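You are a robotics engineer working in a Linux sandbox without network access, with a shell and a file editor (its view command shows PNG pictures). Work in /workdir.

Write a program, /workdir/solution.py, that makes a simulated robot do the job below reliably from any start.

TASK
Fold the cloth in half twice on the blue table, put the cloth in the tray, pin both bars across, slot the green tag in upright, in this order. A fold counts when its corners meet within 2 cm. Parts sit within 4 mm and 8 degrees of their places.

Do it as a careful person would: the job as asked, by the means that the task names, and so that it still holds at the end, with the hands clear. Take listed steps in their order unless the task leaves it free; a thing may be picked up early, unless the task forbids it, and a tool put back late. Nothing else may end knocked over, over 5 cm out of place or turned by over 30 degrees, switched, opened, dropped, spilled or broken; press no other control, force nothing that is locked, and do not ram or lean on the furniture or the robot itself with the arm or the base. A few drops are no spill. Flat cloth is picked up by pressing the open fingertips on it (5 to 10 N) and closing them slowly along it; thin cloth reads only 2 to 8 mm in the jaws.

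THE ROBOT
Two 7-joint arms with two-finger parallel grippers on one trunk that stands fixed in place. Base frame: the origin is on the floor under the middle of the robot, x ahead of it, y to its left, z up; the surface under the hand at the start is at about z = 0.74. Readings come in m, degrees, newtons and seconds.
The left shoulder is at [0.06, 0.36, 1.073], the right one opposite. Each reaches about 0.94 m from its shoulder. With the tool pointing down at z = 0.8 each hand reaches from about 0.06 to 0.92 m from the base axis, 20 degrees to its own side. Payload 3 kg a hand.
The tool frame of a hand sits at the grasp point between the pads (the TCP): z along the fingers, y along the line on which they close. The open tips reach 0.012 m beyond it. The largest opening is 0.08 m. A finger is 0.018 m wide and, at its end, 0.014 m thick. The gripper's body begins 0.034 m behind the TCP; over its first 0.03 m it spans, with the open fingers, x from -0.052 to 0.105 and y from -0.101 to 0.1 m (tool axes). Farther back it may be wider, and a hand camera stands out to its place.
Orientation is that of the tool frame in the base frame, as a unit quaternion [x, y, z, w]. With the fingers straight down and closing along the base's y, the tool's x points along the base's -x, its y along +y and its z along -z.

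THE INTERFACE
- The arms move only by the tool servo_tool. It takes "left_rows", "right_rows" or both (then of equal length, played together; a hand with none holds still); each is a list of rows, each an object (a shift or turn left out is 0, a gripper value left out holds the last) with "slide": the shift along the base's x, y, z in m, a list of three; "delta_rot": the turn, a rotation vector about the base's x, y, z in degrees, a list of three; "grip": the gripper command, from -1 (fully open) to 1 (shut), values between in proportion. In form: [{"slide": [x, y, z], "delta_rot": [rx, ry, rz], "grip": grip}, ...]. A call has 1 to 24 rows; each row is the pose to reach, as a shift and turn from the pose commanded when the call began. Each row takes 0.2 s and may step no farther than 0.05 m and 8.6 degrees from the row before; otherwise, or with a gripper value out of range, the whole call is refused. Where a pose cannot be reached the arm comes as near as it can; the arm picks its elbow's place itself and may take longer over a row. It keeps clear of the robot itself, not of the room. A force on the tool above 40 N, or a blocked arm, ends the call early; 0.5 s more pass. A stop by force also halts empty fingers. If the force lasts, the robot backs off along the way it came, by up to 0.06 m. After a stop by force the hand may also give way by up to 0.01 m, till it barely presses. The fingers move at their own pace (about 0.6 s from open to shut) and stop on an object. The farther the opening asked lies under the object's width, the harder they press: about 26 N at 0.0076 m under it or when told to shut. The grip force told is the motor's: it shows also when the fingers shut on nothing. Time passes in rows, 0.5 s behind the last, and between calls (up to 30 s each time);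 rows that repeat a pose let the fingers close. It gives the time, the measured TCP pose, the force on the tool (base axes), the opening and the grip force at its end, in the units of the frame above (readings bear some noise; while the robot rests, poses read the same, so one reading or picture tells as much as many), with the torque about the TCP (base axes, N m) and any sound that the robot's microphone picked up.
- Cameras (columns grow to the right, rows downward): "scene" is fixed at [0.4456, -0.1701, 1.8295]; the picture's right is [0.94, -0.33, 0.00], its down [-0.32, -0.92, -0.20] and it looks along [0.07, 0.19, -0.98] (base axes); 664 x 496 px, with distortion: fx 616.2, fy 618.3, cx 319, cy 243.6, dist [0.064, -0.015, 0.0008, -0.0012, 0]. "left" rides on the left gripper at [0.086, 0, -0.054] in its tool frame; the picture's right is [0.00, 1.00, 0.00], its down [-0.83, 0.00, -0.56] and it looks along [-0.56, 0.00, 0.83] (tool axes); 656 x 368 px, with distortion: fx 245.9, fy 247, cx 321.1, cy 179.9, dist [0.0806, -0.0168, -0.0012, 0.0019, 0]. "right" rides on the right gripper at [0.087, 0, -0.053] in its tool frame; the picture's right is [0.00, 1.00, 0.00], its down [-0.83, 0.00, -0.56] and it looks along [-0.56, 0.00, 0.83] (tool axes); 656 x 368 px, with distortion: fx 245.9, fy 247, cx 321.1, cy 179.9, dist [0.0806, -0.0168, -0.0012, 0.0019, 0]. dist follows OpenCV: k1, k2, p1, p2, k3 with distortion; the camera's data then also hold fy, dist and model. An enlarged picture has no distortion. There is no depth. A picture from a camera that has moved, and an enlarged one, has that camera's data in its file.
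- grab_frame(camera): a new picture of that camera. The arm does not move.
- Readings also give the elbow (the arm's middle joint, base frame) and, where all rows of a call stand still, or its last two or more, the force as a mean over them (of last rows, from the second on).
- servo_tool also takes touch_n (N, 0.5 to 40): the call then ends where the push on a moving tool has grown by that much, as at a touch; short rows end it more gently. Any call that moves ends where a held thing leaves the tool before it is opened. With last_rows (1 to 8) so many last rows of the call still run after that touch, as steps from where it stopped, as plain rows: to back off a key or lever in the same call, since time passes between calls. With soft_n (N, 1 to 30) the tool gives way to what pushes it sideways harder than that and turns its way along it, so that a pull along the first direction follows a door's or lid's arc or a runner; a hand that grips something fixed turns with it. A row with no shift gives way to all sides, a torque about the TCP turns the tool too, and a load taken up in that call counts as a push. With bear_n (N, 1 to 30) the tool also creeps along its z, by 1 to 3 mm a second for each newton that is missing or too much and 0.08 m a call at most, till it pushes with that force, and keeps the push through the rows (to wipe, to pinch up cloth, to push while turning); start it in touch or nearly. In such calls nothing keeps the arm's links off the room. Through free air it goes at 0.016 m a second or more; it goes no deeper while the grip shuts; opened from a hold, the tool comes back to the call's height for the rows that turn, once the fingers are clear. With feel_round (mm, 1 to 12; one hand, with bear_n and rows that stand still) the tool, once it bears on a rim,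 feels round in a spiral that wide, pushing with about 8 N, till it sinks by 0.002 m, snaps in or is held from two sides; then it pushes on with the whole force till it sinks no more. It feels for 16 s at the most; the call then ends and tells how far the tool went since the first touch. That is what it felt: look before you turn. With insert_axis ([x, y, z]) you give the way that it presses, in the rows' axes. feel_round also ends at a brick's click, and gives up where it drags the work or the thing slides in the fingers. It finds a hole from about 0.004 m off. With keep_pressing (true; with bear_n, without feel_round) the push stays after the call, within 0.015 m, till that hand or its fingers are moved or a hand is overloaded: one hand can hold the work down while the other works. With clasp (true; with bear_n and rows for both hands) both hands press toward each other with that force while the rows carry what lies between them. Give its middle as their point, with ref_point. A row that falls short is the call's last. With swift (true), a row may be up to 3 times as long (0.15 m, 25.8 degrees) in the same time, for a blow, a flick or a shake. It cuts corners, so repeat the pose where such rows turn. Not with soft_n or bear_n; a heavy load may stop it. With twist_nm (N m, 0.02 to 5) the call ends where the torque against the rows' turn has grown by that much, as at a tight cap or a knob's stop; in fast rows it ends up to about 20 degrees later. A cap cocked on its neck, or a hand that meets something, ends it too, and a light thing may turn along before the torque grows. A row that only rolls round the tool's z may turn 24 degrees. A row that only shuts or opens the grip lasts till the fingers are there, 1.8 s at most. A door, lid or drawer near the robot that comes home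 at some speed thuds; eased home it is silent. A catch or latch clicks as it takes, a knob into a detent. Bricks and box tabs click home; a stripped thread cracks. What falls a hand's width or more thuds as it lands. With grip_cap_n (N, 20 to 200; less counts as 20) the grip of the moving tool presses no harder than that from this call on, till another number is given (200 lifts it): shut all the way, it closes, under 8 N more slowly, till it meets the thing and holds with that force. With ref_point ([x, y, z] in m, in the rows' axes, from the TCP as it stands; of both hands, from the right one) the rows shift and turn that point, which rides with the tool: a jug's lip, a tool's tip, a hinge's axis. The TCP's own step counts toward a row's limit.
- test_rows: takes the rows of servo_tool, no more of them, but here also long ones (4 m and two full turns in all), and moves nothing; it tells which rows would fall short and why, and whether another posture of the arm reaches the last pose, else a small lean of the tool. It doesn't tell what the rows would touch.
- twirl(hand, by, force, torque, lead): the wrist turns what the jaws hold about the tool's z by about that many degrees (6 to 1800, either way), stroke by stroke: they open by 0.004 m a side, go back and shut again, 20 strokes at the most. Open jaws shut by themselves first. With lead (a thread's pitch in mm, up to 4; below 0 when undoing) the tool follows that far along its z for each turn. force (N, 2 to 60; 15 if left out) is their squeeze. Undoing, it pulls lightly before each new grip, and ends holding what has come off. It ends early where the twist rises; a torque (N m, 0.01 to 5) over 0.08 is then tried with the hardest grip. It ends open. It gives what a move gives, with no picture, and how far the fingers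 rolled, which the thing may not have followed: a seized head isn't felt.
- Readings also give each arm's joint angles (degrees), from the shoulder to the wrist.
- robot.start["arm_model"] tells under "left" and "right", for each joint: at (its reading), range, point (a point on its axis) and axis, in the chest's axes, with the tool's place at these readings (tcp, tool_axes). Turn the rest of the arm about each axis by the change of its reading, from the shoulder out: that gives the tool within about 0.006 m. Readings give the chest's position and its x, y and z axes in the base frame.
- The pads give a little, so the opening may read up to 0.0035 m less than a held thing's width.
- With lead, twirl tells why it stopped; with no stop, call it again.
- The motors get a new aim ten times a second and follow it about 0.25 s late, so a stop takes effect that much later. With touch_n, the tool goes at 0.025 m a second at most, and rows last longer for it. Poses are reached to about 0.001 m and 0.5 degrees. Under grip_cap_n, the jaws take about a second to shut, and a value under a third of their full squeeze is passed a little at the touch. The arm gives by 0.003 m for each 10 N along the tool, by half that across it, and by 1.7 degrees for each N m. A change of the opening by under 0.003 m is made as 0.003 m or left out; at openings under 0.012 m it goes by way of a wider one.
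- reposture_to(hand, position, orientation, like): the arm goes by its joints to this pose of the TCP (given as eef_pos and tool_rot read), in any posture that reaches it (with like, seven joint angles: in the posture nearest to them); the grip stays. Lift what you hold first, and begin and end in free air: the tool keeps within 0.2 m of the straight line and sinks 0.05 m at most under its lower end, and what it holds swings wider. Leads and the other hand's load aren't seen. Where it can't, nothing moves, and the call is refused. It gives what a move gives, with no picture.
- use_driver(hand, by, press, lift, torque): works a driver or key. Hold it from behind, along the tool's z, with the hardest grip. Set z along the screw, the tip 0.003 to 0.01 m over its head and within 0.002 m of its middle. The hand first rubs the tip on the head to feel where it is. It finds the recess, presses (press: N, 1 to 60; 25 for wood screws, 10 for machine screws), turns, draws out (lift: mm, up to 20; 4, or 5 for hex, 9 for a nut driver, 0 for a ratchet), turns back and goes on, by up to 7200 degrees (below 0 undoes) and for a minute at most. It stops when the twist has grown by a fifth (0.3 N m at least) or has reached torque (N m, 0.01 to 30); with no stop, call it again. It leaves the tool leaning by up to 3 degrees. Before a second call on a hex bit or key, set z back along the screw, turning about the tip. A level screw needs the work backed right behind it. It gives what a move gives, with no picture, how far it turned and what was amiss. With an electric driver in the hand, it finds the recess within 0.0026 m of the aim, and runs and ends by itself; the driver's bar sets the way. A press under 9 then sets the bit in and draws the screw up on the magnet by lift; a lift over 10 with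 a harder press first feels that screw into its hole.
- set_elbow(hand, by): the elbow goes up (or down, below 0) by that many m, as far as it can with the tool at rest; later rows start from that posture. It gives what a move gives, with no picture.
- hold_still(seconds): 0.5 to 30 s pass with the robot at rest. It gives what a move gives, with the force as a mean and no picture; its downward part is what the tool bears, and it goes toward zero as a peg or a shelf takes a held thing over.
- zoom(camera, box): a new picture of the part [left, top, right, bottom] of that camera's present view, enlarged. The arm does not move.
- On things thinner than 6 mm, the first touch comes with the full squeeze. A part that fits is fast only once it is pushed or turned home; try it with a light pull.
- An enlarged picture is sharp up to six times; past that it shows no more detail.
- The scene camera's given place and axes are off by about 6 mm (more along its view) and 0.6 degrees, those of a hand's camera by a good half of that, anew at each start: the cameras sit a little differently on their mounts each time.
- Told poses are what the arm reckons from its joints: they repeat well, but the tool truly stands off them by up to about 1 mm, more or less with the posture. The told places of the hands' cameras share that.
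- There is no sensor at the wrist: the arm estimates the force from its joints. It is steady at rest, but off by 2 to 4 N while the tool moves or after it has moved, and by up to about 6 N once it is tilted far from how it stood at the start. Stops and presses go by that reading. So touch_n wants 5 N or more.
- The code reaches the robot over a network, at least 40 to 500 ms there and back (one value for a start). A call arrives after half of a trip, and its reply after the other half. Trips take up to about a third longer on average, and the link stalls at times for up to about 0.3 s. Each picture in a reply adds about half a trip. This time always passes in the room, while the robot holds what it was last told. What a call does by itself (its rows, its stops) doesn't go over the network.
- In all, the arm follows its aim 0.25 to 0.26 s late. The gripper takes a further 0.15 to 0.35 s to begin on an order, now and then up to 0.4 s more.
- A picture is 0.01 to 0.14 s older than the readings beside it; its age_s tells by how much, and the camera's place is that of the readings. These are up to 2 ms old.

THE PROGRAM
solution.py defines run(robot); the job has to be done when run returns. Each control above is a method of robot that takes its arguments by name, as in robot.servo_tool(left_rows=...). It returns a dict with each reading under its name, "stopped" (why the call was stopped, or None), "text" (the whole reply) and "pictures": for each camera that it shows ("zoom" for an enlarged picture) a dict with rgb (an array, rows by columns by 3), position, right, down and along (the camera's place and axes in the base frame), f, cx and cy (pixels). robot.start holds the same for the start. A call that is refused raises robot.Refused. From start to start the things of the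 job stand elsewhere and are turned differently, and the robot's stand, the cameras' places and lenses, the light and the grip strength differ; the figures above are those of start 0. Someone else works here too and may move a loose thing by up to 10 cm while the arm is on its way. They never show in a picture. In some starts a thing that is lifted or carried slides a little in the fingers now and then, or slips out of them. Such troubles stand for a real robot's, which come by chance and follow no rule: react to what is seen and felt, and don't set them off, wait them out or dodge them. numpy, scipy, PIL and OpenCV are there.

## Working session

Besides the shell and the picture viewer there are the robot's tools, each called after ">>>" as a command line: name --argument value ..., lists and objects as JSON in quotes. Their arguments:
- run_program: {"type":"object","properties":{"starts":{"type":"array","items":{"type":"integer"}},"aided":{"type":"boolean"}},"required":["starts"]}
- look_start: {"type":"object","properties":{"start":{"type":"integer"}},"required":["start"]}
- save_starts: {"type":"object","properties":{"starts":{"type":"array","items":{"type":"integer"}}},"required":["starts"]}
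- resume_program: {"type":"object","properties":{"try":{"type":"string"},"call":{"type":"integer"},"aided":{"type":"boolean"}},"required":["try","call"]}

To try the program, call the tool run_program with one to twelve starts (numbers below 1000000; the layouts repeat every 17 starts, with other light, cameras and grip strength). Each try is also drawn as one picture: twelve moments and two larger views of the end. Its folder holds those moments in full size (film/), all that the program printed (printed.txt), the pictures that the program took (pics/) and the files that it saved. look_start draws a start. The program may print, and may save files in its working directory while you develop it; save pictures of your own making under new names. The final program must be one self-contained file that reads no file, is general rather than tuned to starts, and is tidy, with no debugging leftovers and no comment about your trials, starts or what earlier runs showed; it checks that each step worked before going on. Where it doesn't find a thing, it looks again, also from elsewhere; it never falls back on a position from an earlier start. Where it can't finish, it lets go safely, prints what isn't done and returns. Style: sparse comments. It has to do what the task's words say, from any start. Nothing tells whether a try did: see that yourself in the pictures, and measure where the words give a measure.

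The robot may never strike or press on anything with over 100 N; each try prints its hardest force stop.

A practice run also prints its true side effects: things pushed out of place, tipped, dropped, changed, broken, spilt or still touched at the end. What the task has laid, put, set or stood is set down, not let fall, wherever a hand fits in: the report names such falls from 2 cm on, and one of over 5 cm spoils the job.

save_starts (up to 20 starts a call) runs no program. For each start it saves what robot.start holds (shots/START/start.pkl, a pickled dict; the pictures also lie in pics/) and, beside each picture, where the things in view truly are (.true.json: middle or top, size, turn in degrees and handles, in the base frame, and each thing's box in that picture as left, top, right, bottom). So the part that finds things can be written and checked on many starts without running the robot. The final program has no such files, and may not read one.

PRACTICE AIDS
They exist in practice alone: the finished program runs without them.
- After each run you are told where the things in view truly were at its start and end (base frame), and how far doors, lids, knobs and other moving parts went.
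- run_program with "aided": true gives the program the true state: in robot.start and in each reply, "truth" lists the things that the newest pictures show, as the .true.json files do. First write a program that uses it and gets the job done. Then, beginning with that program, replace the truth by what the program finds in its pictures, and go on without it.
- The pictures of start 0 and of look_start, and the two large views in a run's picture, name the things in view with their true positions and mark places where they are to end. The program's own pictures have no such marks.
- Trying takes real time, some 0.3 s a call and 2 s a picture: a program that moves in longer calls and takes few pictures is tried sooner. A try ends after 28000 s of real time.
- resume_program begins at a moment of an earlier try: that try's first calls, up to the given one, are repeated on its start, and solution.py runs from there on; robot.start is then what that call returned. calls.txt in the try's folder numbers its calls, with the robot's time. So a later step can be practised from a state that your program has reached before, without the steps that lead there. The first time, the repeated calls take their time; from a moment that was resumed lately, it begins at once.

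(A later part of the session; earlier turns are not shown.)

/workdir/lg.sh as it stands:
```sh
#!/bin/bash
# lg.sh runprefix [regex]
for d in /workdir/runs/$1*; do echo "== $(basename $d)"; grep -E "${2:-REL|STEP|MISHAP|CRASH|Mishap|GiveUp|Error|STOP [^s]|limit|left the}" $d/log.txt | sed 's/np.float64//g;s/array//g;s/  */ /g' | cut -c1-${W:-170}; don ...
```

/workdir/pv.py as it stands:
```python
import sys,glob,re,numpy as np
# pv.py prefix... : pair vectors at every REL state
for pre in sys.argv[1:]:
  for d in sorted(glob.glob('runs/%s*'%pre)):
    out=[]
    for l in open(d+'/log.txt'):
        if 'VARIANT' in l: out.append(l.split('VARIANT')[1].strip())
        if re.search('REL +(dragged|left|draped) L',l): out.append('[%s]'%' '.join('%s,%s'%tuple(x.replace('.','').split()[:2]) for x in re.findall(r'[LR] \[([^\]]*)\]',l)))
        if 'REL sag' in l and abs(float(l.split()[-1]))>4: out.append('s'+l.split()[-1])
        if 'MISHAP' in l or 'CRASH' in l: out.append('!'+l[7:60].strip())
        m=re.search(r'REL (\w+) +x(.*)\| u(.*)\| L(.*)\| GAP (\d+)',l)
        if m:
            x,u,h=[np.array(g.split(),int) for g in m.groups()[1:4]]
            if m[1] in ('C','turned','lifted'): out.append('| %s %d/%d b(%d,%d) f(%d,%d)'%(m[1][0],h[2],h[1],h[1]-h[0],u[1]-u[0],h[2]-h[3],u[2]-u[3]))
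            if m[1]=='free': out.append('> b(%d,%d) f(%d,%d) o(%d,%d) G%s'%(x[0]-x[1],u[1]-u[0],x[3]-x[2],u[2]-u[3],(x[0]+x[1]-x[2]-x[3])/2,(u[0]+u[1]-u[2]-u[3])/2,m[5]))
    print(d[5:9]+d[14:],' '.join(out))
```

>>> run_program --starts '[124,125,126,127,128,129,130,131]' --aided true

```text
start 124: the program ran to its end; ended at 321 s after 163 calls; force stops 0; side effects: ks bar is still touched; picture: runs/115_start124/film.png
truly, at the start (base frame, m): cloth middle [0.53, -0.029, 0.741], its own corners [[0.395, 0.158, 0.741], [0.396, -0.202, 0.742], [0.656, -0.211, 0.741], [0.655, 0.149, 0.741]], 100% lying open; blue table top [0.649, 0.415, 0.74], turned -90.0 degrees; tray top [0.545, 0.315, 0.744], turned -90.0 degrees; keeper bar middle [0.704, -0.103, 0.748], turned -91.0 degrees; keeper bar middle [0.796, -0.103, 0.748], turned 71.0 degrees; green tag middle [0.705, 0.13, 0.78], turned -90.0 degrees; tray middle [0.539, 0.315, 0.767], turned -90.0 degrees; binding roll middle [0.46, 0.515, 0.756], turned 90.0 degrees; swatch pad middle [0.6, 0.515, 0.752], turned -180.0 degrees; red tag middle [0.765, 0.13, 0.78], turned -90.0 degrees; leaflet middle [0.843, 0.425, 0.873], turned -90.0 degrees; label roll middle [0.89, -0.105, 0.76], turned 90.0 degrees; label roll middle [0.898, -0.18, 0.76], turned 90.0 degrees; brown mailer right inner wall middle [0.52, 0.613, 0.741], turned to 0.0 degrees (shut 90.0, open 0.0); label roll middle [0.898, -0.03, 0.76], turned 90.0 degrees
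truly, at the end (base frame, m): cloth middle [0.554, 0.306, 0.749], its own corners [[0.466, 0.374, 0.748], [0.47, 0.369, 0.747], [0.473, 0.369, 0.745], [0.473, 0.365, 0.75]], 27% lying open; blue table top [0.649, 0.415, 0.74], turned -90.0 degrees; tray top [0.545, 0.315, 0.744], turned -90.0 degrees; keeper bar middle [0.57, 0.066, 0.783], turned -91.0 degrees; keeper bar middle [0.796, -0.103, 0.748], turned 71.0 degrees; green tag middle [0.705, 0.13, 0.78], turned -90.0 degrees; red tag middle [0.765, 0.13, 0.78], turned -90.0 degrees; binding roll middle [0.46, 0.515, 0.756], turned 90.0 degrees; label roll middle [0.89, 0.045, 0.76], turned 90.0 degrees; label roll middle [0.898, -0.03, 0.76], turned 90.0 degrees; label roll middle [0.89, -0.105, 0.76], turned 90.0 degrees; tray middle [0.539, 0.315, 0.767], turned -90.0 degrees; brown mailer right inner wall middle [0.52, 0.613, 0.741], turned to 0.0 degrees (shut 90.0, open 0.0); swatch pad middle [0.6, 0.515, 0.752], turned -180.0 degrees; brown mailer right wall top middle [0.52, 0.645, 0.741], turned to 0.0 degrees (shut 90.0, open 0.0); brown mailer right front ear middle [0.428, 0.682, 0.741], turned to -0.0 degrees (shut 90.0, open 0.0)
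truly, parts that move: brown mailer right inner wall turns from 90 (shut) to 0 (open) degrees: 0 at the start, 0 to 0 on the way, 0 at the end; brown mailer right wall top turns from 90 (shut) to 0 (open) degrees: 0 at the start, 0 to 0 on the way, 0 at the end; brown mailer right front ear turns from 90 (shut) to 0 (open) degrees: -0 at the start, -0 to -0 on the way, -0 at the end; brown mailer right outer wall turns from 90 (shut) to 0 (open) degrees: 0 at the start, 0 to 0 on the way, 0 at the end; brown mailer right back ear turns from 90 (shut) to 0 (open) degrees: 0 at the start, 0 to 0 on the way, 0 at the end; brown mailer front wall turns from 90 (shut) to 0 (open) degrees: 0 at the start, 0 to 0 on the way, 0 at the end

start 125: the program ran to its end; ended at 321 s after 168 calls; force stops 0; side effects: ks bar is still touched; picture: runs/115_start125/film.png
truly, at the start (base frame, m): cloth middle [0.506, -0.116, 0.741], its own corners [[0.37, 0.07, 0.741], [0.373, -0.29, 0.742], [0.633, -0.297, 0.741], [0.63, 0.062, 0.741]], 100% lying open; blue table top [0.649, 0.315, 0.74], turned -90.0 degrees; tray top [0.545, 0.215, 0.744], turned -90.0 degrees; keeper bar middle [0.694, -0.161, 0.748], turned -91.0 degrees; keeper bar middle [0.815, -0.198, 0.748], turned -94.0 degrees; green tag middle [0.705, 0.03, 0.78], turned -90.0 degrees; tray middle [0.539, 0.215, 0.767], turned -90.0 degrees; leaflet middle [0.843, 0.325, 0.873], turned -90.0 degrees; swatch pad middle [0.6, 0.415, 0.752], turned -180.0 degrees; red tag middle [0.765, 0.03, 0.78], turned -90.0 degrees; brown mailer right inner wall middle [0.52, 0.514, 0.741], turned to 0.0 degrees (shut 90.0, open 0.0); brown mailer right wall top middle [0.52, 0.545, 0.741],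 turned to 0.0 degrees (shut 90.0, open 0.0); label roll middle [0.89, -0.205, 0.76], turned 90.0 degrees
truly, at the end (base frame, m): cloth middle [0.557, 0.208, 0.748], its own corners [[0.469, 0.275, 0.748], [0.473, 0.271, 0.746], [0.475, 0.273, 0.745], [0.476, 0.267, 0.75]], 27% lying open; blue table top [0.649, 0.315, 0.74], turned -90.0 degrees; tray top [0.545, 0.215, 0.744], turned -90.0 degrees; keeper bar middle [0.575, -0.028, 0.785], turned -90.0 degrees; keeper bar middle [0.815, -0.198, 0.748], turned -94.0 degrees; green tag middle [0.705, 0.03, 0.78], turned -90.0 degrees; red tag middle [0.765, 0.03, 0.78], turned -90.0 degrees; binding roll middle [0.46, 0.415, 0.756], turned 90.0 degrees; label roll middle [0.89, -0.055, 0.76], turned 90.0 degrees; brown mailer right inner wall middle [0.52, 0.514, 0.741], turned to 0.0 degrees (shut 90.0, open 0.0); label roll middle [0.898, -0.13, 0.76], turned 90.0 degrees; brown mailer right wall top middle [0.52, 0.545, 0.741], turned to 0.0 degrees (shut 90.0, open 0.0); label roll middle [0.89, -0.205, 0.76], turned 90.0 degrees; tray middle [0.539, 0.215, 0.767], turned -90.0 degrees; swatch pad middle [0.6, 0.415, 0.752], turned -180.0 degrees; label roll middle [0.898, -0.28, 0.76], turned 90.0 degrees
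truly, parts that move: brown mailer right inner wall turns from 90 (shut) to 0 (open) degrees: 0 at the start, 0 to 0 on the way, 0 at the end; brown mailer right wall top turns from 90 (shut) to 0 (open) degrees: 0 at the start, 0 to 0 on the way, 0 at the end; brown mailer right outer wall turns from 90 (shut) to 0 (open) degrees: 0 at the start, 0 to 0 on the way, 0 at the end; brown mailer right back ear turns from 90 (shut) to 0 (open) degrees: 0 at the start, 0 to 0 on the way, 0 at the end; brown mailer back wall turns from 90 (shut) to 0 (open) degrees: -0 at the start, -0 to -0 on the way, -0 at the end; brown mailer right lid wing turns from 90 (shut) to 0 (open) degrees: 0 at the start, 0 to 0 on the way, 0 at the end

start 126: the program ran to its end; ended at 307 s after 176 calls; force stops 0; side effects: ks bar is still touched; picture: runs/115_start126/film.png
truly, at the start (base frame, m): cloth middle [0.512, -0.065, 0.741], its own corners [[0.366, 0.113, 0.741], [0.389, -0.246, 0.742], [0.649, -0.238, 0.741], [0.626, 0.12, 0.741]], 100% lying open; blue table top [0.649, 0.365, 0.74], turned -90.0 degrees; tray top [0.545, 0.265, 0.744], turned -90.0 degrees; keeper bar middle [0.821, -0.1, 0.748], turned -89.0 degrees; keeper bar middle [0.696, -0.148, 0.748], turned -88.0 degrees; green tag middle [0.705, 0.08, 0.78], turned -90.0 degrees; tray middle [0.539, 0.265, 0.767], turned -90.0 degrees; swatch pad middle [0.6, 0.465, 0.752], turned -180.0 degrees; binding roll middle [0.46, 0.465, 0.756], turned 90.0 degrees; leaflet middle [0.843, 0.375, 0.873], turned -90.0 degrees; red tag middle [0.765, 0.08, 0.78], turned -90.0 degrees; brown mailer right inner wall middle [0.52, 0.564, 0.741], turned to 0.0 degrees (shut 90.0, open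 0.0); brown mailer right wall top middle [0.52, 0.595, 0.741], turned to 0.0 degrees (shut 90.0, open 0.0); brown mailer right outer wall middle [0.52, 0.628, 0.741], turned to 0.0 degrees (shut 90.0, open 0.0); brown mailer right back ear middle [0.612, 0.632, 0.741], turned to 0.0 degrees (shut 90.0, open 0.0)
truly, at the end (base frame, m): cloth middle [0.558, 0.262, 0.749], its own corners [[0.469, 0.33, 0.748], [0.474, 0.325, 0.747], [0.478, 0.326, 0.745], [0.476, 0.32, 0.75]], 27% lying open; blue table top [0.649, 0.365, 0.74], turned -90.0 degrees; tray top [0.545, 0.265, 0.744], turned -90.0 degrees; keeper bar middle [0.823, -0.1, 0.748], turned -90.0 degrees; keeper bar middle [0.575, 0.025, 0.784], turned -90.0 degrees; green tag middle [0.705, 0.08, 0.78], turned -90.0 degrees; red tag middle [0.765, 0.08, 0.78], turned -90.0 degrees; binding roll middle [0.46, 0.465, 0.756], turned 90.0 degrees; label roll middle [0.89, -0.005, 0.76], turned 90.0 degrees; label roll middle [0.898, -0.08, 0.76], turned 90.0 degrees; label roll middle [0.89, -0.155, 0.76], turned 90.0 degrees; brown mailer right inner wall middle [0.52, 0.564, 0.741], turned to 0.0 degrees (shut 90.0, open 0.0); tray middle [0.539, 0.265, 0.767], turned -90.0 degrees; brown mailer right front ear middle [0.428, 0.632, 0.741], turned to -0.0 degrees (shut 90.0, open 0.0); brown mailer right wall top middle [0.52, 0.595, 0.741], turned to 0.0 degrees (shut 90.0, open 0.0); brown mailer right outer wall middle [0.52, 0.628, 0.741], turned to 0.0 degrees (shut 90.0, open 0.0)
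truly, parts that move: brown mailer right inner wall turns from 90 (shut) to 0 (open) degrees: 0 at the start, 0 to 0 on the way, 0 at the end; brown mailer right wall top turns from 90 (shut) to 0 (open) degrees: 0 at the start, 0 to 0 on the way, 0 at the end; brown mailer right outer wall turns from 90 (shut) to 0 (open) degrees: 0 at the start, 0 to 0 on the way, 0 at the end; brown mailer right back ear turns from 90 (shut) to 0 (open) degrees: 0 at the start, 0 to 0 on the way, 0 at the end; brown mailer right lid wing turns from 90 (shut) to 0 (open) degrees: 0 at the start, 0 to 0 on the way, 0 at the end; brown mailer back wall turns from 90 (shut) to 0 (open) degrees: -0 at the start, -0 to -0 on the way, -0 at the end; brown mailer right front ear turns from 90 (shut) to 0 (open) degrees: -0 at the start, -0 to -0 on the way, -0 at the end; brown mailer front wall turns from 90 (shut) to 0 (open) degrees: 0 at the start, 0 to 0 on the way, 0 at the end

start 127: the program ran to its end; ended at 383 s after 168 calls; force stops 0; side effects: ks bar is still touched; picture: runs/115_start127/film.png
truly, at the start (base frame, m): cloth middle [0.508, -0.187, 0.741], its own corners [[0.381, 0.005, 0.741], [0.367, -0.355, 0.742], [0.626, -0.373, 0.741], [0.64, -0.014, 0.741]], 100% lying open; blue table top [0.649, 0.265, 0.74], turned -90.0 degrees; tray top [0.545, 0.165, 0.744], turned -90.0 degrees; keeper bar middle [0.807, -0.222, 0.748], turned -88.0 degrees; keeper bar middle [0.74, -0.225, 0.748], turned -100.0 degrees; green tag middle [0.705, -0.02, 0.78], turned -90.0 degrees; tray middle [0.539, 0.165, 0.767], turned -90.0 degrees; binding roll middle [0.46, 0.365, 0.756], turned 90.0 degrees; swatch pad middle [0.6, 0.365, 0.752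], turned -180.0 degrees; leaflet middle [0.843, 0.275, 0.873], turned -90.0 degrees; red tag middle [0.765, -0.02, 0.78], turned -90.0 degrees; brown mailer right inner wall middle [0.52, 0.464, 0.741], turned to 0.0 degrees (shut 90.0, open 0.0); label roll middle [0.89, -0.255, 0.76], turned 90.0 degrees
truly, at the end (base frame, m): cloth middle [0.545, 0.16, 0.754], its own corners [[0.468, 0.224, 0.748], [0.473, 0.221, 0.746], [0.475, 0.222, 0.745], [0.475, 0.217, 0.75]], 22% lying open; blue table top [0.649, 0.265, 0.74], turned -90.0 degrees; tray top [0.545, 0.165, 0.744], turned -90.0 degrees; keeper bar middle [0.807, -0.222, 0.748], turned -88.0 degrees; keeper bar middle [0.576, -0.078, 0.786], turned -90.0 degrees; green tag middle [0.705, -0.02, 0.78], turned -90.0 degrees; red tag middle [0.765, -0.02, 0.78], turned -90.0 degrees; brown mailer right front ear middle [0.428, 0.532, 0.741], turned to -0.0 degrees (shut 90.0, open 0.0); label roll middle [0.89, -0.105, 0.76], turned 90.0 degrees; label roll middle [0.898, -0.18, 0.76], turned 90.0 degrees; brown mailer right wall top middle [0.52, 0.495, 0.741], turned to 0.0 degrees (shut 90.0, open 0.0); brown mailer right outer wall middle [0.52, 0.528, 0.741], turned to 0.0 degrees (shut 90.0, open 0.0); brown mailer right inner wall middle [0.52, 0.464, 0.741], turned to 0.0 degrees (shut 90.0, open 0.0); binding roll middle [0.46, 0.365, 0.756], turned 90.0 degrees; label roll middle [0.89, -0.255, 0.76], turned 90.0 degrees; tray middle [0.539, 0.165, 0.767], turned -90.0 degrees
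truly, parts that move: brown mailer right inner wall turns from 90 (shut) to 0 (open) degrees: 0 at the start, 0 to 0 on the way, 0 at the end; brown mailer right front ear turns from 90 (shut) to 0 (open) degrees: -0 at the start, -0 to -0 on the way, -0 at the end; brown mailer right wall top turns from 90 (shut) to 0 (open) degrees: 0 at the start, 0 to 0 on the way, 0 at the end; brown mailer right outer wall turns from 90 (shut) to 0 (open) degrees: 0 at the start, 0 to 0 on the way, 0 at the end; brown mailer front wall turns from 90 (shut) to 0 (open) degrees: 0 at the start, 0 to 0 on the way, 0 at the end; brown mailer right back ear turns from 90 (shut) to 0 (open) degrees: 0 at the start, 0 to 0 on the way, 0 at the end; brown mailer back wall turns from 90 (shut) to 0 (open) degrees: -0 at the start, -0 to -0 on the way, -0 at the end

start 128: the program ran to its end; ended at 296 s after 164 calls; force stops 0; side effects: ks bar is still touched; picture: runs/115_start128/film.png
truly, at the start (base frame, m): cloth middle [0.566, -0.136, 0.741], its own corners [[0.44, 0.057, 0.741], [0.424, -0.303, 0.742], [0.683, -0.323, 0.741], [0.699, 0.036, 0.741]], 100% lying open; blue table top [0.699, 0.315, 0.74], turned -90.0 degrees; tray top [0.595, 0.215, 0.744], turned -90.0 degrees; keeper bar middle [0.76, -0.179, 0.748], turned -87.0 degrees; keeper bar middle [0.876, -0.097, 0.748], turned -90.0 degrees; green tag middle [0.755, 0.03, 0.78], turned -90.0 degrees; tray middle [0.589, 0.215, 0.767], turned -90.0 degrees; leaflet middle [0.893, 0.325, 0.873], turned -90.0 degrees; red tag middle [0.815, 0.03, 0.78], turned -90.0 degrees; swatch pad middle [0.65, 0.415, 0.752], turned -180.0 degrees; binding roll middle [0.51, 0.415, 0.756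], turned 90.0 degrees; label roll middle [0.948, -0.28, 0.76], turned 90.0 degrees
truly, at the end (base frame, m): cloth middle [0.604, 0.211, 0.752], its own corners [[0.519, 0.275, 0.748], [0.521, 0.274, 0.747], [0.524, 0.275, 0.745], [0.526, 0.269, 0.75]], 26% lying open; blue table top [0.699, 0.315, 0.74], turned -90.0 degrees; tray top [0.595, 0.215, 0.744], turned -90.0 degrees; keeper bar middle [0.623, -0.029, 0.784], turned -91.0 degrees; keeper bar middle [0.876, -0.097, 0.748], turned -90.0 degrees; green tag middle [0.755, 0.03, 0.78], turned -90.0 degrees; red tag middle [0.815, 0.03, 0.78], turned -90.0 degrees; binding roll middle [0.51, 0.415, 0.756], turned 90.0 degrees; brown mailer right front ear middle [0.478, 0.582, 0.741], turned to -0.0 degrees (shut 90.0, open 0.0); label roll middle [0.94, -0.055, 0.76], turned 90.0 degrees; label roll middle [0.948, -0.13, 0.76], turned 90.0 degrees; label roll middle [0.94, -0.205, 0.76], turned 90.0 degrees; tray middle [0.589, 0.215, 0.767], turned -90.0 degrees; brown mailer right inner wall middle [0.57, 0.514, 0.741], turned to 0.0 degrees (shut 90.0, open 0.0); brown mailer right wall top middle [0.57, 0.545, 0.741], turned to 0.0 degrees (shut 90.0, open 0.0); brown mailer right outer wall middle [0.57, 0.578, 0.741], turned to 0.0 degrees (shut 90.0, open 0.0)
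truly, parts that move: brown mailer right inner wall turns from 90 (shut) to 0 (open) degrees: 0 at the start, 0 to 0 on the way, 0 at the end; brown mailer right wall top turns from 90 (shut) to 0 (open) degrees: 0 at the start, 0 to 0 on the way, 0 at the end; brown mailer right outer wall turns from 90 (shut) to 0 (open) degrees: 0 at the start, 0 to 0 on the way, 0 at the end; brown mailer right back ear turns from 90 (shut) to 0 (open) degrees: 0 at the start, 0 to 0 on the way, 0 at the end; brown mailer back wall turns from 90 (shut) to 0 (open) degrees: -0 at the start, -0 to -0 on the way, -0 at the end; brown mailer right front ear turns from 90 (shut) to 0 (open) degrees: -0 at the start, -0 to -0 on the way, -0 at the end; brown mailer front wall turns from 90 (shut) to 0 (open) degrees: 0 at the start, 0 to 0 on the way, 0 at the end

start 129: the program ran to its end; ended at 331 s after 162 calls; force stops 0; side effects: ks bar is still touched; picture: runs/115_start129/film.png
truly, at the start (base frame, m): cloth middle [0.568, -0.076, 0.741], its own corners [[0.423, 0.103, 0.741], [0.443, -0.256, 0.742], [0.704, -0.25, 0.741], [0.684, 0.108, 0.741]], 100% lying open; blue table top [0.699, 0.365, 0.74], turned -90.0 degrees; tray top [0.595, 0.265, 0.744], turned -90.0 degrees; keeper bar middle [0.739, -0.153, 0.748], turned -88.0 degrees; keeper bar middle [0.849, -0.006, 0.748], turned -92.0 degrees; green tag middle [0.755, 0.08, 0.78], turned -90.0 degrees; tray middle [0.589, 0.265, 0.767], turned -90.0 degrees; binding roll middle [0.51, 0.465, 0.756], turned 90.0 degrees; swatch pad middle [0.65, 0.465, 0.752], turned -180.0 degrees; brown mailer right inner wall middle [0.57, 0.564, 0.741], turned to 0.0 degrees (shut 90.0,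 open 0.0); leaflet middle [0.893, 0.375, 0.873], turned -90.0 degrees; label roll middle [0.948, -0.23, 0.76], turned 90.0 degrees; brown mailer right wall top middle [0.57, 0.595, 0.741], turned to 0.0 degrees (shut 90.0, open 0.0); label roll middle [0.94, -0.155, 0.76], turned 90.0 degrees; red tag middle [0.815, 0.08, 0.78], turned -90.0 degrees; brown mailer right outer wall middle [0.57, 0.628, 0.741], turned to 0.0 degrees (shut 90.0, open 0.0)
truly, at the end (base frame, m): cloth middle [0.588, 0.272, 0.748], its own corners [[0.495, 0.338, 0.745], [0.513, 0.34, 0.746], [0.518, 0.341, 0.745], [0.501, 0.331, 0.748]], 27% lying open; blue table top [0.699, 0.365, 0.74], turned -90.0 degrees; tray top [0.579, 0.274, 0.744], turned -94.0 degrees; keeper bar middle [0.592, 0.024, 0.784], turned -94.0 degrees; keeper bar middle [0.849, -0.006, 0.748], turned -92.0 degrees; green tag middle [0.755, 0.08, 0.78], turned -90.0 degrees; red tag middle [0.815, 0.08, 0.78], turned -90.0 degrees; binding roll middle [0.51, 0.465, 0.756], turned 90.0 degrees; tray middle [0.573, 0.274, 0.767], turned -94.0 degrees; brown mailer right front ear middle [0.478, 0.632, 0.741], turned to -0.0 degrees (shut 90.0, open 0.0); brown mailer right inner wall middle [0.57, 0.564, 0.741], turned to 0.0 degrees (shut 90.0, open 0.0); brown mailer right wall top middle [0.57, 0.595, 0.741], turned to 0.0 degrees (shut 90.0, open 0.0); label roll middle [0.94, -0.005, 0.76], turned 90.0 degrees; label roll middle [0.948, -0.08, 0.76], turned 90.0 degrees; brown mailer right outer wall middle [0.57, 0.628, 0.741], turned to 0.0 degrees (shut 90.0, open 0.0); label roll middle [0.94, -0.155, 0.76], turned 90.0 degrees
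truly, parts that move: brown mailer right inner wall turns from 90 (shut) to 0 (open) degrees: 0 at the start, 0 to 0 on the way, 0 at the end; brown mailer right wall top turns from 90 (shut) to 0 (open) degrees: 0 at the start, 0 to 0 on the way, 0 at the end; brown mailer right outer wall turns from 90 (shut) to 0 (open) degrees: 0 at the start, 0 to 0 on the way, 0 at the end; brown mailer right front ear turns from 90 (shut) to 0 (open) degrees: -0 at the start, -0 to -0 on the way, -0 at the end; brown mailer front wall turns from 90 (shut) to 0 (open) degrees: 0 at the start, 0 to 0 on the way, 0 at the end; brown mailer right back ear turns from 90 (shut) to 0 (open) degrees: 0 at the start, 0 to 0 on the way, 0 at the end

start 130: the program ran to its end; ended at 301 s after 168 calls; force stops 0; side effects: ks bar is still touched; picture: runs/115_start130/film.png
truly, at the start (base frame, m): cloth middle [0.546, -0.108, 0.741], its own corners [[0.408, 0.076, 0.741], [0.415, -0.284, 0.742], [0.675, -0.287, 0.741], [0.668, 0.072, 0.741]], 100% lying open; blue table top [0.699, 0.365, 0.74], turned -90.0 degrees; tray top [0.595, 0.265, 0.744], turned -90.0 degrees; keeper bar middle [0.747, -0.086, 0.748], turned -95.0 degrees; keeper bar middle [0.883, -0.171, 0.748], turned 90.0 degrees; green tag middle [0.755, 0.08, 0.78], turned -90.0 degrees; tray middle [0.589, 0.265, 0.767], turned -90.0 degrees; binding roll middle [0.51, 0.465, 0.756], turned 90.0 degrees; swatch pad middle [0.65, 0.465, 0.752], turned -180.0 degrees; brown mailer right inner wall middle [0.57, 0.563, 0.741], turned to 0.0 degrees (shut 90.0, open 0.0); brown mailer right wall top middle [0.57, 0.595, 0.741], turned to 0.0 degrees (shut 90.0, open 0.0); leaflet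 middle [0.893, 0.375, 0.873], turned -90.0 degrees; red tag middle [0.815, 0.08, 0.78], turned -90.0 degrees; label roll middle [0.948, -0.23, 0.76], turned 90.0 degrees; brown mailer right front ear middle [0.478, 0.632, 0.741], turned to -0.0 degrees (shut 90.0, open 0.0); brown mailer right outer wall middle [0.57, 0.627, 0.741], turned to 0.0 degrees (shut 90.0, open 0.0)
truly, at the end (base frame, m): cloth middle [0.607, 0.257, 0.748], its own corners [[0.521, 0.327, 0.747], [0.522, 0.321, 0.746], [0.526, 0.323, 0.745], [0.528, 0.316, 0.75]], 27% lying open; blue table top [0.699, 0.365, 0.74], turned -90.0 degrees; tray top [0.595, 0.265, 0.744], turned -90.0 degrees; keeper bar middle [0.625, 0.022, 0.785], turned -90.0 degrees; keeper bar middle [0.883, -0.171, 0.748], turned 90.0 degrees; green tag middle [0.755, 0.08, 0.78], turned -90.0 degrees; red tag middle [0.815, 0.08, 0.78], turned -90.0 degrees; binding roll middle [0.51, 0.465, 0.756], turned 90.0 degrees; label roll middle [0.94, -0.005, 0.76], turned 90.0 degrees; label roll middle [0.948, -0.08, 0.76], turned 90.0 degrees; label roll middle [0.94, -0.155, 0.76], turned 90.0 degrees; tray middle [0.589, 0.265, 0.767], turned -90.0 degrees; brown mailer right front ear middle [0.478, 0.632, 0.741], turned to -0.0 degrees (shut 90.0, open 0.0); brown mailer right inner wall middle [0.57, 0.563, 0.741], turned to 0.0 degrees (shut 90.0, open 0.0); brown mailer right wall top middle [0.57, 0.595, 0.741], turned to 0.0 degrees (shut 90.0, open 0.0); label roll middle [0.948, -0.23, 0.76], turned 90.0 degrees
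truly, parts that move: brown mailer right inner wall turns from 90 (shut) to 0 (open) degrees: 0 at the start, 0 to 0 on the way, 0 at the end; brown mailer right wall top turns from 90 (shut) to 0 (open) degrees: 0 at the start, 0 to 0 on the way, 0 at the end; brown mailer right front ear turns from 90 (shut) to 0 (open) degrees: -0 at the start, -0 to -0 on the way, -0 at the end; brown mailer right outer wall turns from 90 (shut) to 0 (open) degrees: 0 at the start, 0 to 0 on the way, 0 at the end; brown mailer front wall turns from 90 (shut) to 0 (open) degrees: 0 at the start, 0 to 0 on the way, 0 at the end; brown mailer right back ear turns from 90 (shut) to 0 (open) degrees: 0 at the start, 0 to 0 on the way, 0 at the end

start 131: the program ran to its end; ended at 320 s after 163 calls; force stops 0; side effects: ks bar is still touched; picture: runs/115_start131/film.png
truly, at the start (base frame, m): cloth middle [0.523, -0.094, 0.741], its own corners [[0.38, 0.086, 0.741], [0.397, -0.273, 0.742], [0.657, -0.269, 0.741], [0.64, 0.089, 0.741]], 100% lying open; blue table top [0.649, 0.365, 0.74], turned -90.0 degrees; tray top [0.545, 0.265, 0.744], turned -90.0 degrees; keeper bar middle [0.699, -0.15, 0.748], turned -96.0 degrees; keeper bar middle [0.804, -0.018, 0.748], turned -91.0 degrees; green tag middle [0.705, 0.08, 0.78], turned -90.0 degrees; tray middle [0.539, 0.265, 0.767], turned -90.0 degrees; leaflet middle [0.843, 0.375, 0.873], turned -90.0 degrees; red tag middle [0.765, 0.08, 0.78], turned -90.0 degrees; swatch pad middle [0.6, 0.465, 0.752], turned -180.0 degrees
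truly, at the end (base frame, m): cloth middle [0.559, 0.256, 0.748], its own corners [[0.464, 0.323, 0.745], [0.481, 0.318, 0.746], [0.486, 0.32, 0.745], [0.471, 0.314, 0.748]], 27% lying open; blue table top [0.649, 0.365, 0.74], turned -90.0 degrees; tray top [0.545, 0.265, 0.744], turned -90.0 degrees; keeper bar middle [0.577, 0.021, 0.785], turned -90.0 degrees; keeper bar middle [0.804, -0.018, 0.748], turned -91.0 degrees; green tag middle [0.705, 0.08, 0.78], turned -90.0 degrees; red tag middle [0.765, 0.08, 0.78], turned -90.0 degrees; binding roll middle [0.46, 0.465, 0.756], turned 90.0 degrees; label roll middle [0.89, -0.005, 0.76], turned 90.0 degrees; label roll middle [0.898, -0.08, 0.76], turned 90.0 degrees; label roll middle [0.89, -0.155, 0.76], turned 90.0 degrees; brown mailer right inner wall middle [0.52, 0.564, 0.741], turned to 0.0 degrees (shut 90.0, open 0.0); brown mailer right front ear middle [0.428, 0.632, 0.741], turned to -0.0 degrees (shut 90.0, open 0.0); tray middle [0.539, 0.265, 0.767], turned -90.0 degrees; brown mailer right wall top middle [0.52, 0.595, 0.741], turned to 0.0 degrees (shut 90.0, open 0.0); brown mailer right outer wall middle [0.52, 0.628, 0.741], turned to 0.0 degrees (shut 90.0, open 0.0)
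truly, parts that move: brown mailer right inner wall turns from 90 (shut) to 0 (open) degrees: 0 at the start, 0 to 0 on the way, 0 at the end; brown mailer right front ear turns from 90 (shut) to 0 (open) degrees: -0 at the start, -0 to -0 on the way, -0 at the end; brown mailer right wall top turns from 90 (shut) to 0 (open) degrees: 0 at the start, 0 to 0 on the way, 0 at the end; brown mailer right outer wall turns from 90 (shut) to 0 (open) degrees: 0 at the start, 0 to 0 on the way, 0 at the end; brown mailer right back ear turns from 90 (shut) to 0 (open) degrees: 0 at the start, 0 to 0 on the way, 0 at the end; brown mailer front wall turns from 90 (shut) to 0 (open) degrees: 0 at the start, 0 to 0 on the way, 0 at the end
```

```bash
cd /workdir; python3 pv.py 115 | sed "s/{'n': 5} //"; W=140 ./lg.sh 115 "REL (short|estimate|leg |hem|trailed)" | head -120
```

```text
115_124 [-1,2 -4,-1] [0,5 0,0] [2,7 0,0] | t 194/136 b(8,8) f(0,1) | C 193/136 b(7,9) f(0,-2) > b(3,9) f(6,-4) o(-5,-1) G11 | t 196/139 b(13,4) f(-4,8) | C 195/138 b(12,6) f(-5,11) > b(8,9) f(3,0) o(-1,1) G12 > b(7,9) f(3,0) o(-2,0) G12
115_125 [0,0 -4,-1] [0,3 -1,0] [4,6 -1,-1] | t 192/135 b(5,10) f(2,-3) | C 191/136 b(5,10) f(1,-3) > b(2,11) f(5,-5) o(-4,-1) G12 | t 195/138 b(10,8) f(-2,5) | C 193/137 b(11,8) f(-2,4) > b(8,8) f(2,-2) o(-1,-1) G11 > b(7,8) f(2,-2) o(-1,-1) G11
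115_126 [0,1 -5,-1] !MISHAP lay_out_rod the bar was missed [1,3 -2,-1] [3,6 -2,0] | t 194/136 b(6,10) f(2,-3) | C 192/136 b(6,11) f(1,-2) > b(2,11) f(7,-5) o(-7,-1) G14 | t 204/148 b(11,9) f(-1,6) s11.5 | C 190/135 b(11,9) f(-2,4) > b(7,9) f(4,-1) o(-3,0) G12 > b(7,10) f(4,-1) o(-3,0) G12
115_127 [-1,1 -6,0] [0,4 -1,-1] [2,6 -1,-1] | t 194/137 b(7,9) f(1,-2) | C 193/138 b(7,9) f(1,-2) > b(3,8) f(5,-3) o(-9,-1) G13 | t 194/137 b(10,8) f(-2,5) | C 193/137 b(10,6) f(-2,4) > b(7,7) f(2,-1) o(-2,-1) G10 > b(7,7) f(2,-1) o(-2,-1) G10
115_128 [0,1 -4,-1] [0,4 -2,-2] [2,6 -2,-1] | t 195/137 b(7,8) f(2,-2) | C 193/137 b(5,8) f(1,-3) > b(3,8) f(6,-4) o(-6,-1) G12 | t 198/140 b(10,7) f(-2,6) | C 193/136 b(11,6) f(-2,4) > b(7,6) f(3,-2) o(1,0) G10 > b(7,6) f(3,-1) o(0,-2) G9
115_129 [-5,-2 -6,0] [3,2 2,-3] [4,3 2,-3] | t 179/151 b(6,9) f(2,0) | C 177/152 b(6,9) f(1,0) > b(2,9) f(8,-3) o(-14,1) G20 | t 190/166 b(10,5) f(-1,8) s11.0 | C 180/155 b(9,5) f(-1,6) > b(5,7) f(5,-1) o(-18,-7) G23 > b(6,6) f(5,-2) o(-16,-7) G23
115_130 [-1,2 -5,1] [1,4 -1,1] [4,7 -1,0] | t 203/146 b(7,11) f(1,-2) s9.5 | C 194/139 b(6,11) f(1,-3) > b(2,11) f(6,-4) o(-8,0) G13 | t 204/148 b(11,10) f(-2,7) s11.5 | C 193/136 b(10,11) f(-2,6) > b(6,10) f(4,-2) o(1,0) G12 > b(7,11) f(4,-2) o(0,0) G13
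115_131 [-2,0 -8,-1] [-2,5 -1,0] [2,7 -1,0] | t 196/139 b(8,8) f(2,-1) | C 194/139 b(6,11) f(0,-2) > b(2,10) f(6,-4) o(-12,-4) G18 | t 181/158 b(10,7) f(-1,5) | C 179/155 b(8,10) f(-1,5) > b(2,10) f(6,-2) o(-18,-2) G22 > b(7,9) f(5,-2) o(-16,0) G22
== 115_start124
 216.2 REL leg 194.8
 229.8 REL hem [[4.0, 194.0], [-4.0, 190.0]] side -10
 234.5 REL trailed x -55 -56 -51 -46 | u 194 202 200 204 | L 113 116 116 116 | GAP 14 top 0.868 p23
 236.9 REL short 0
 244.5 REL estimate 9.6
 276.9 REL leg 196.1
 295.7 REL hem [[-12.0, 184.0], [-12.0, 184.0]] side -13
 300.4 REL trailed x -52 -53 -47 -45 | u 189 199 195 196 | L 112 114 113 115 | GAP 10 top 0.868 p31
 303.0 REL short 0
 309.1 REL estimate 11.7
 315.8 REL estimate 11.7
== 115_start125
 221.0 REL leg 190.8
 233.9 REL hem [[2.0, 196.0], [-5.0, 193.0]] side -6
 237.8 REL trailed x -58 -57 -54 -47 | u 192 202 197 201 | L 118 120 120 120 | GAP 14 top 0.873 p24
 240.3 REL short 0
 247.4 REL estimate 11.9
 277.9 REL leg 194.3
 296.0 REL hem [[-9.0, 185.0], [-9.0, 185.0]] side -9
 300.2 REL trailed x -53 -58 -48 -46 | u 188 195 194 196 | L 114 117 115 117 | GAP 12 top 0.872 p32
 302.7 REL short 2
 308.4 REL estimate 10.7
 314.6 REL estimate 11.1
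== 115_start126
 211.0 REL leg 192.2
 224.0 REL hem [[4.0, 197.0], [-5.0, 193.0]] side -7
 227.6 REL trailed x -56 -57 -52 -45 | u 192 203 198 203 | L 117 119 118 119 | GAP 16 top 0.873 p25
 230.0 REL short 0
 236.3 REL estimate 15.1
 266.5 REL leg 193.5
 285.7 REL hem [[-8.0, 190.0], [-8.0, 190.0]] side -9
 289.5 REL trailed x -49 -54 -45 -41 | u 191 200 198 199 | L 114 118 116 118 | GAP 13 top 0.874 p34
 291.8 REL short 4
 297.5 REL estimate 12.2
 303.2 REL estimate 12.1
== 115_start127
 259.4 REL leg 193.6
 275.6 REL hem [[3.0, 194.0], [-3.0, 191.0]] side -7
 281.2 REL trailed x -60 -58 -51 -47 | u 192 201 197 200 | L 116 117 116 117 | GAP 15 top 0.869 p23
 283.8 REL short 0
 293.4 REL estimate 12.9
 330.4 REL leg 194.9
 352.8 REL hem [[-8.0, 186.0], [-8.0, 186.0]] side -10
 357.8 REL trailed x -56 -59 -49 -47 | u 188 195 195 196 | L 113 116 114 116 | GAP 12 top 0.87 p31
 360.7 REL short 3
 367.6 REL estimate 10.0
 375.1 REL estimate 10.1
== 115_start128
 199.2 REL leg 193.5
 212.1 REL hem [[5.0, 195.0], [-2.0, 191.0]] side -8
 215.7 REL trailed x -59 -58 -52 -46 | u 193 201 197 202 | L 116 117 116 117 | GAP 16 top 0.87 p23
 217.9 REL short 0
 225.2 REL estimate 11.5
 256.8 REL leg 195.0
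 273.7 REL hem [[-9.0, 189.0], [-9.0, 189.0]] side -10
 277.4 REL trailed x -54 -57 -50 -47 | u 193 200 198 198 | L 112 115 114 116 | GAP 10 top 0.871 p32
 279.8 REL short 1
 285.2 REL estimate 9.7
 290.9 REL estimate 10.2
== 115_start129
 225.1 REL leg 178.6
 237.9 REL hem [[1.0, 190.0], [1.0, 190.0]] side -8
 242.3 REL trailed x -60 -60 -50 -41 | u 192 200 193 196 | L 132 133 132 133 | GAP 19 top 0.884 p23
 245.3 REL short 0
 253.3 REL estimate 12.4
 287.8 REL leg 179.4
 305.7 REL hem [[-8.0, 193.0], [-7.0, 185.0]] side -11
 310.3 REL trailed x -61 -64 -47 -41 | u 193 198 204 205 | L 130 132 130 132 | GAP 25 top 0.885 p32
 313.3 REL short 18
 319.4 REL estimate 17.1
 326.2 REL estimate 16.8
== 115_start130
 200.8 REL leg 193.3
 213.5 REL hem [[1.0, 194.0], [-7.0, 190.0]] side -12
 217.3 REL trailed x -62 -60 -52 -46 | u 192 203 198 202 | L 118 118 117 118 | GAP 19 top 0.868 p24
 219.5 REL short 0
 226.1 REL estimate 14.5
 259.6 REL leg 193.7
 277.8 REL hem [[-11.0, 187.0], [-10.0, 185.0]] side -11
 281.6 REL trailed x -51 -55 -48 -44 | u 187 198 195 197 | L 114 118 117 118 | GAP 13 top 0.872 p33
 284.0 REL short 1
 289.4 REL estimate 13.1
 295.2 REL estimate 12.8
== 115_start131
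 216.6 REL leg 194.8
 230.1 REL hem [[3.0, 193.0], [-5.0, 190.0]] side -8
 234.3 REL trailed x -61 -59 -52 -46 | u 187 199 197 202 | L 115 116 115 116 | GAP 21 top 0.867 p23
 236.7 REL short 0
 244.2 REL estimate 16.4
 275.6 REL leg 180.9
 295.2 REL hem [[-2.0, 187.0], [-2.0, 187.0]] side -11
 299.4 REL trailed x -64 -63 -48 -42 | u 185 196 193 195 | L 130 130 128 130 | GAP 24 top 0.883 p31
 302.4 REL short 23
 308.4 REL estimate 16.6
 315.0 REL estimate 15.8
```

```bash
cd /workdir; for s in 129 131 128; do echo == $s; grep -E "REL (C|free|laid|pushed|drag|hover|trailed|hem|short|rod in|corners|strip miss|dragged|draped)" runs/115_start$s/log.txt | sed 's/  */ /g' | cut -c1-130; done
```

```text
== 129
 85.1 REL draped L [-5. -2. -6.] R [-6. 0. -1.] from rod None top 0.78
 131.8 REL strip miss [128.9 -3.6] yaw 0.0
 155.6 REL draped L [ 3. 2. -1.] R [ 2. -3. -2.] from rod [111. -24. 0.] top 0.771
 168.8 REL strip miss [5.5 1.6] yaw -0.3
 185.0 REL dragged L [ 4. 3. -1.] R [ 2. -3. -2.] from rod [111. -25. 0.] top 0.771
 230.3 REL C x -23 -20 9 23 | u 189 198 194 194 | L 146 152 177 176 | GAP 55 top 1.007 p22
 236.1 REL drag x -20 -18 -33 -23 | u 191 198 191 194 | L 147 153 162 162 | GAP 20 top 0.913 p22
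 237.9 REL hover x -20 -18 -2 8 | u 190 198 192 195 | L 148 153 163 163 | GAP 32 top 0.914 p23
 237.9 REL hem [[1.0, 190.0], [1.0, 190.0]] side -8
 242.3 REL trailed x -60 -60 -50 -41 | u 192 200 193 196 | L 132 133 132 133 | GAP 19 top 0.884 p23
 245.3 REL short 0
 246.7 REL laid x -127 -129 -119 -110 | u 190 199 193 195 | L 49 51 52 53 | GAP 20 top 0.804 p23
 253.3 REL free x -143 -145 -134 -126 | u 191 200 193 196 | L 24 26 27 28 | GAP 20 top 0.77 p24
 253.3 REL corners [[0.0, 0.0], [0.0, 0.0], [-12.0, 2.0], [-12.0, 2.0]]
 262.2 REL pushed x -148 -150 -139 -132 | u 185 194 187 190 | L 25 27 28 29 | GAP 19 top 0.771 p24
 293.9 REL C x -26 -25 6 16 | u 194 199 199 193 | L 146 155 180 181 | GAP 55 top 1.002 p30
 303.9 REL drag x -27 -24 -36 -25 | u 193 199 194 193 | L 146 156 163 163 | GAP 19 top 0.916 p31
 305.7 REL hover x -24 -23 -11 -4 | u 194 199 195 194 | L 147 156 164 164 | GAP 26 top 0.917 p32
 305.7 REL hem [[-8.0, 193.0], [-7.0, 185.0]] side -11
 310.3 REL trailed x -61 -64 -47 -41 | u 193 198 204 205 | L 130 132 130 132 | GAP 25 top 0.885 p32
 313.3 REL short 18
 314.8 REL laid x -114 -119 -101 -96 | u 193 200 203 204 | L 46 49 47 49 | GAP 23 top 0.803 p32
 317.8 REL rod in tray [ 20. -143. 19.]
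 319.4 REL free x -114 -119 -101 -96 | u 193 200 203 204 | L 46 49 48 49 | GAP 23 top 0.799 p33
 319.4 REL corners [[0.0, 0.0], [0.0, -8.0], [-16.0, -3.0], [-13.0, -11.0]]
 326.2 REL free x -111 -117 -100 -95 | u 384 390 393 395 | L 46 49 48 49 | GAP 23 top 0.765 p34
 326.2 REL corners [[0.0, 0.0], [0.0, -8.0], [-16.0, -3.0], [-12.0, -11.0]]
== 131
 77.0 REL draped L [-2. 0. -2.] R [-8. -1. -1.] from rod None top 0.758
 122.5 REL strip miss [130.2 6.2] yaw -0.2
 144.7 REL draped L [-2. 5. -1.] R [-1. 0. -2.] from rod [111. -26. -14.] top 0.77
 157.7 REL strip miss [ 2.1 -1.5] yaw 0.5
 175.8 REL dragged L [ 2. 7. -2.] R [-1. 0. -2.] from rod [110. -27. -14.] top 0.765
 222.9 REL C x -22 -14 16 19 | u 187 198 192 194 | L 133 139 194 194 | GAP 74 top 1.003 p22
 228.3 REL drag x -20 -10 -34 -24 | u 186 197 189 194 | L 134 140 175 175 | GAP 43 top 0.925 p22
 230.1 REL hover x -18 -8 -8 -0 | u 186 198 189 194 | L 133 139 175 175 | GAP 46 top 0.925 p23
 230.1 REL hem [[3.0, 193.0], [-5.0, 190.0]] side -8
 234.3 REL trailed x -61 -59 -52 -46 | u 187 199 197 202 | L 115 116 115 116 | GAP 21 top 0.867 p23
 236.7 REL short 0
 238.0 REL laid x -112 -114 -104 -98 | u 191 202 198 202 | L 49 51 52 53 | GAP 18 top 0.804 p23
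 244.2 REL free x -127 -129 -119 -113 | u 191 201 198 202 | L 24 26 27 28 | GAP 18 top 0.776 p24
 244.2 REL corners [[0.0, 0.0], [-8.0, -3.0], [-16.0, -1.0], [-16.0, -1.0]]
 253.4 REL pushed x -149 -151 -142 -136 | u 181 191 189 193 | L 25 27 28 29 | GAP 17 top 0.774 p24
 281.9 REL C x -23 -19 3 15 | u 186 196 191 186 | L 147 155 179 180 | GAP 50 top 1.003 p29
 293.5 REL drag x -24 -20 -35 -22 | u 186 196 186 186 | L 148 155 165 165 | GAP 21 top 0.917 p30
 295.2 REL hover x -21 -17 -5 -0 | u 186 196 188 187 | L 147 155 165 165 | GAP 28 top 0.918 p31
 295.2 REL hem [[-2.0, 187.0], [-2.0, 187.0]] side -11
 299.4 REL trailed x -64 -63 -48 -42 | u 185 196 193 195 | L 130 130 128 130 | GAP 24 top 0.883 p31
 302.4 REL short 23
 303.8 REL laid x -110 -112 -96 -90 | u 186 197 193 195 | L 47 49 48 49 | GAP 22 top 0.804 p31
 306.9 REL rod in tray [ 31. -140. 19.]
 308.4 REL free x -111 -113 -97 -91 | u 186 196 192 194 | L 47 49 48 49 | GAP 22 top 0.8 p32
 308.4 REL corners [[0.0, 0.0], [0.0, 0.0], [-16.0, 0.0], [-17.0, -1.0]]
 315.0 REL free x -106 -113 -96 -91 | u 378 387 382 384 | L 46 49 48 49 | GAP 22 top 0.766 p33
 315.0 REL corners [[0.0, 0.0], [0.0, 0.0], [-16.0, 0.0], [-10.0, -10.0]]
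== 128
 67.2 REL draped L [ 0. 1. -2.] R [-4. -1. -1.] from rod None top 0.756
 109.5 REL strip miss [127.8 10.6] yaw 0.6
 135.6 REL draped L [ 0. 4. -2.] R [-2. -2. -1.] from rod [111. -29. -14.] top 0.77
 148.2 REL strip miss [ 2.1 -3. ] yaw 0.1
 162.7 REL dragged L [ 2. 6. -2.] R [-2. -1. -1.] from rod [110. -29. -14.] top 0.764
 205.8 REL C x -18 -15 15 19 | u 191 199 193 196 | L 132 137 193 192 | GAP 71 top 1.006 p22
 210.6 REL drag x -13 -9 -35 -25 | u 191 199 190 195 | L 132 137 173 173 | GAP 47 top 0.925 p22
 212.1 REL hover x -15 -13 -6 1 | u 192 200 190 194 | L 132 137 173 173 | GAP 44 top 0.925 p23
 212.1 REL hem [[5.0, 195.0], [-2.0, 191.0]] side -8
 215.7 REL trailed x -59 -58 -52 -46 | u 193 201 197 202 | L 116 117 116 117 | GAP 16 top 0.87 p23
 217.9 REL short 0
 219.8 REL laid x -108 -111 -106 -100 | u 195 203 198 202 | L 49 51 53 54 | GAP 12 top 0.806 p23
 225.2 REL free x -123 -126 -121 -115 | u 195 203 198 202 | L 23 25 27 28 | GAP 12 top 0.774 p24
 225.2 REL corners [[0.0, 0.0], [-7.0, -4.0], [-11.0, 0.0], [-11.0, -0.0]]
 234.2 REL pushed x -145 -148 -143 -137 | u 183 191 186 191 | L 25 27 29 30 | GAP 12 top 0.773 p24
 261.9 REL C x -27 -20 5 14 | u 191 197 191 187 | L 125 136 193 195 | GAP 81 top 1.005 p30
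 272.1 REL drag x -20 -12 -40 -32 | u 191 196 186 186 | L 126 137 175 175 | GAP 53 top 0.929 p31
 273.7 REL hover x -22 -15 -14 -9 | u 192 197 189 188 | L 126 137 174 175 | GAP 51 top 0.929 p32
 273.7 REL hem [[-9.0, 189.0], [-9.0, 189.0]] side -10
 277.4 REL trailed x -54 -57 -50 -47 | u 193 200 198 198 | L 112 115 114 116 | GAP 10 top 0.871 p32
 279.8 REL short 1
 281.0 REL laid x -97 -104 -104 -101 | u 195 202 198 199 | L 45 47 48 50 | GAP 10 top 0.804 p32
 283.8 REL rod in tray [ 28. -141. 19.]
 285.2 REL free x -98 -105 -104 -101 | u 195 201 197 199 | L 44 46 47 49 | GAP 10 top 0.799 p33
 285.2 REL corners [[0.0, 0.0], [0.0, 0.0], [-2.0, 3.0], [5.0, -4.0]]
 290.9 REL free x -100 -107 -105 -102 | u 382 388 387 388 | L 45 47 48 50 | GAP 9 top 0.778 p34
 290.9 REL corners [[0.0, 0.0], [0.0, 0.0], [-3.0, 0.0], [4.0, -6.0]]
```

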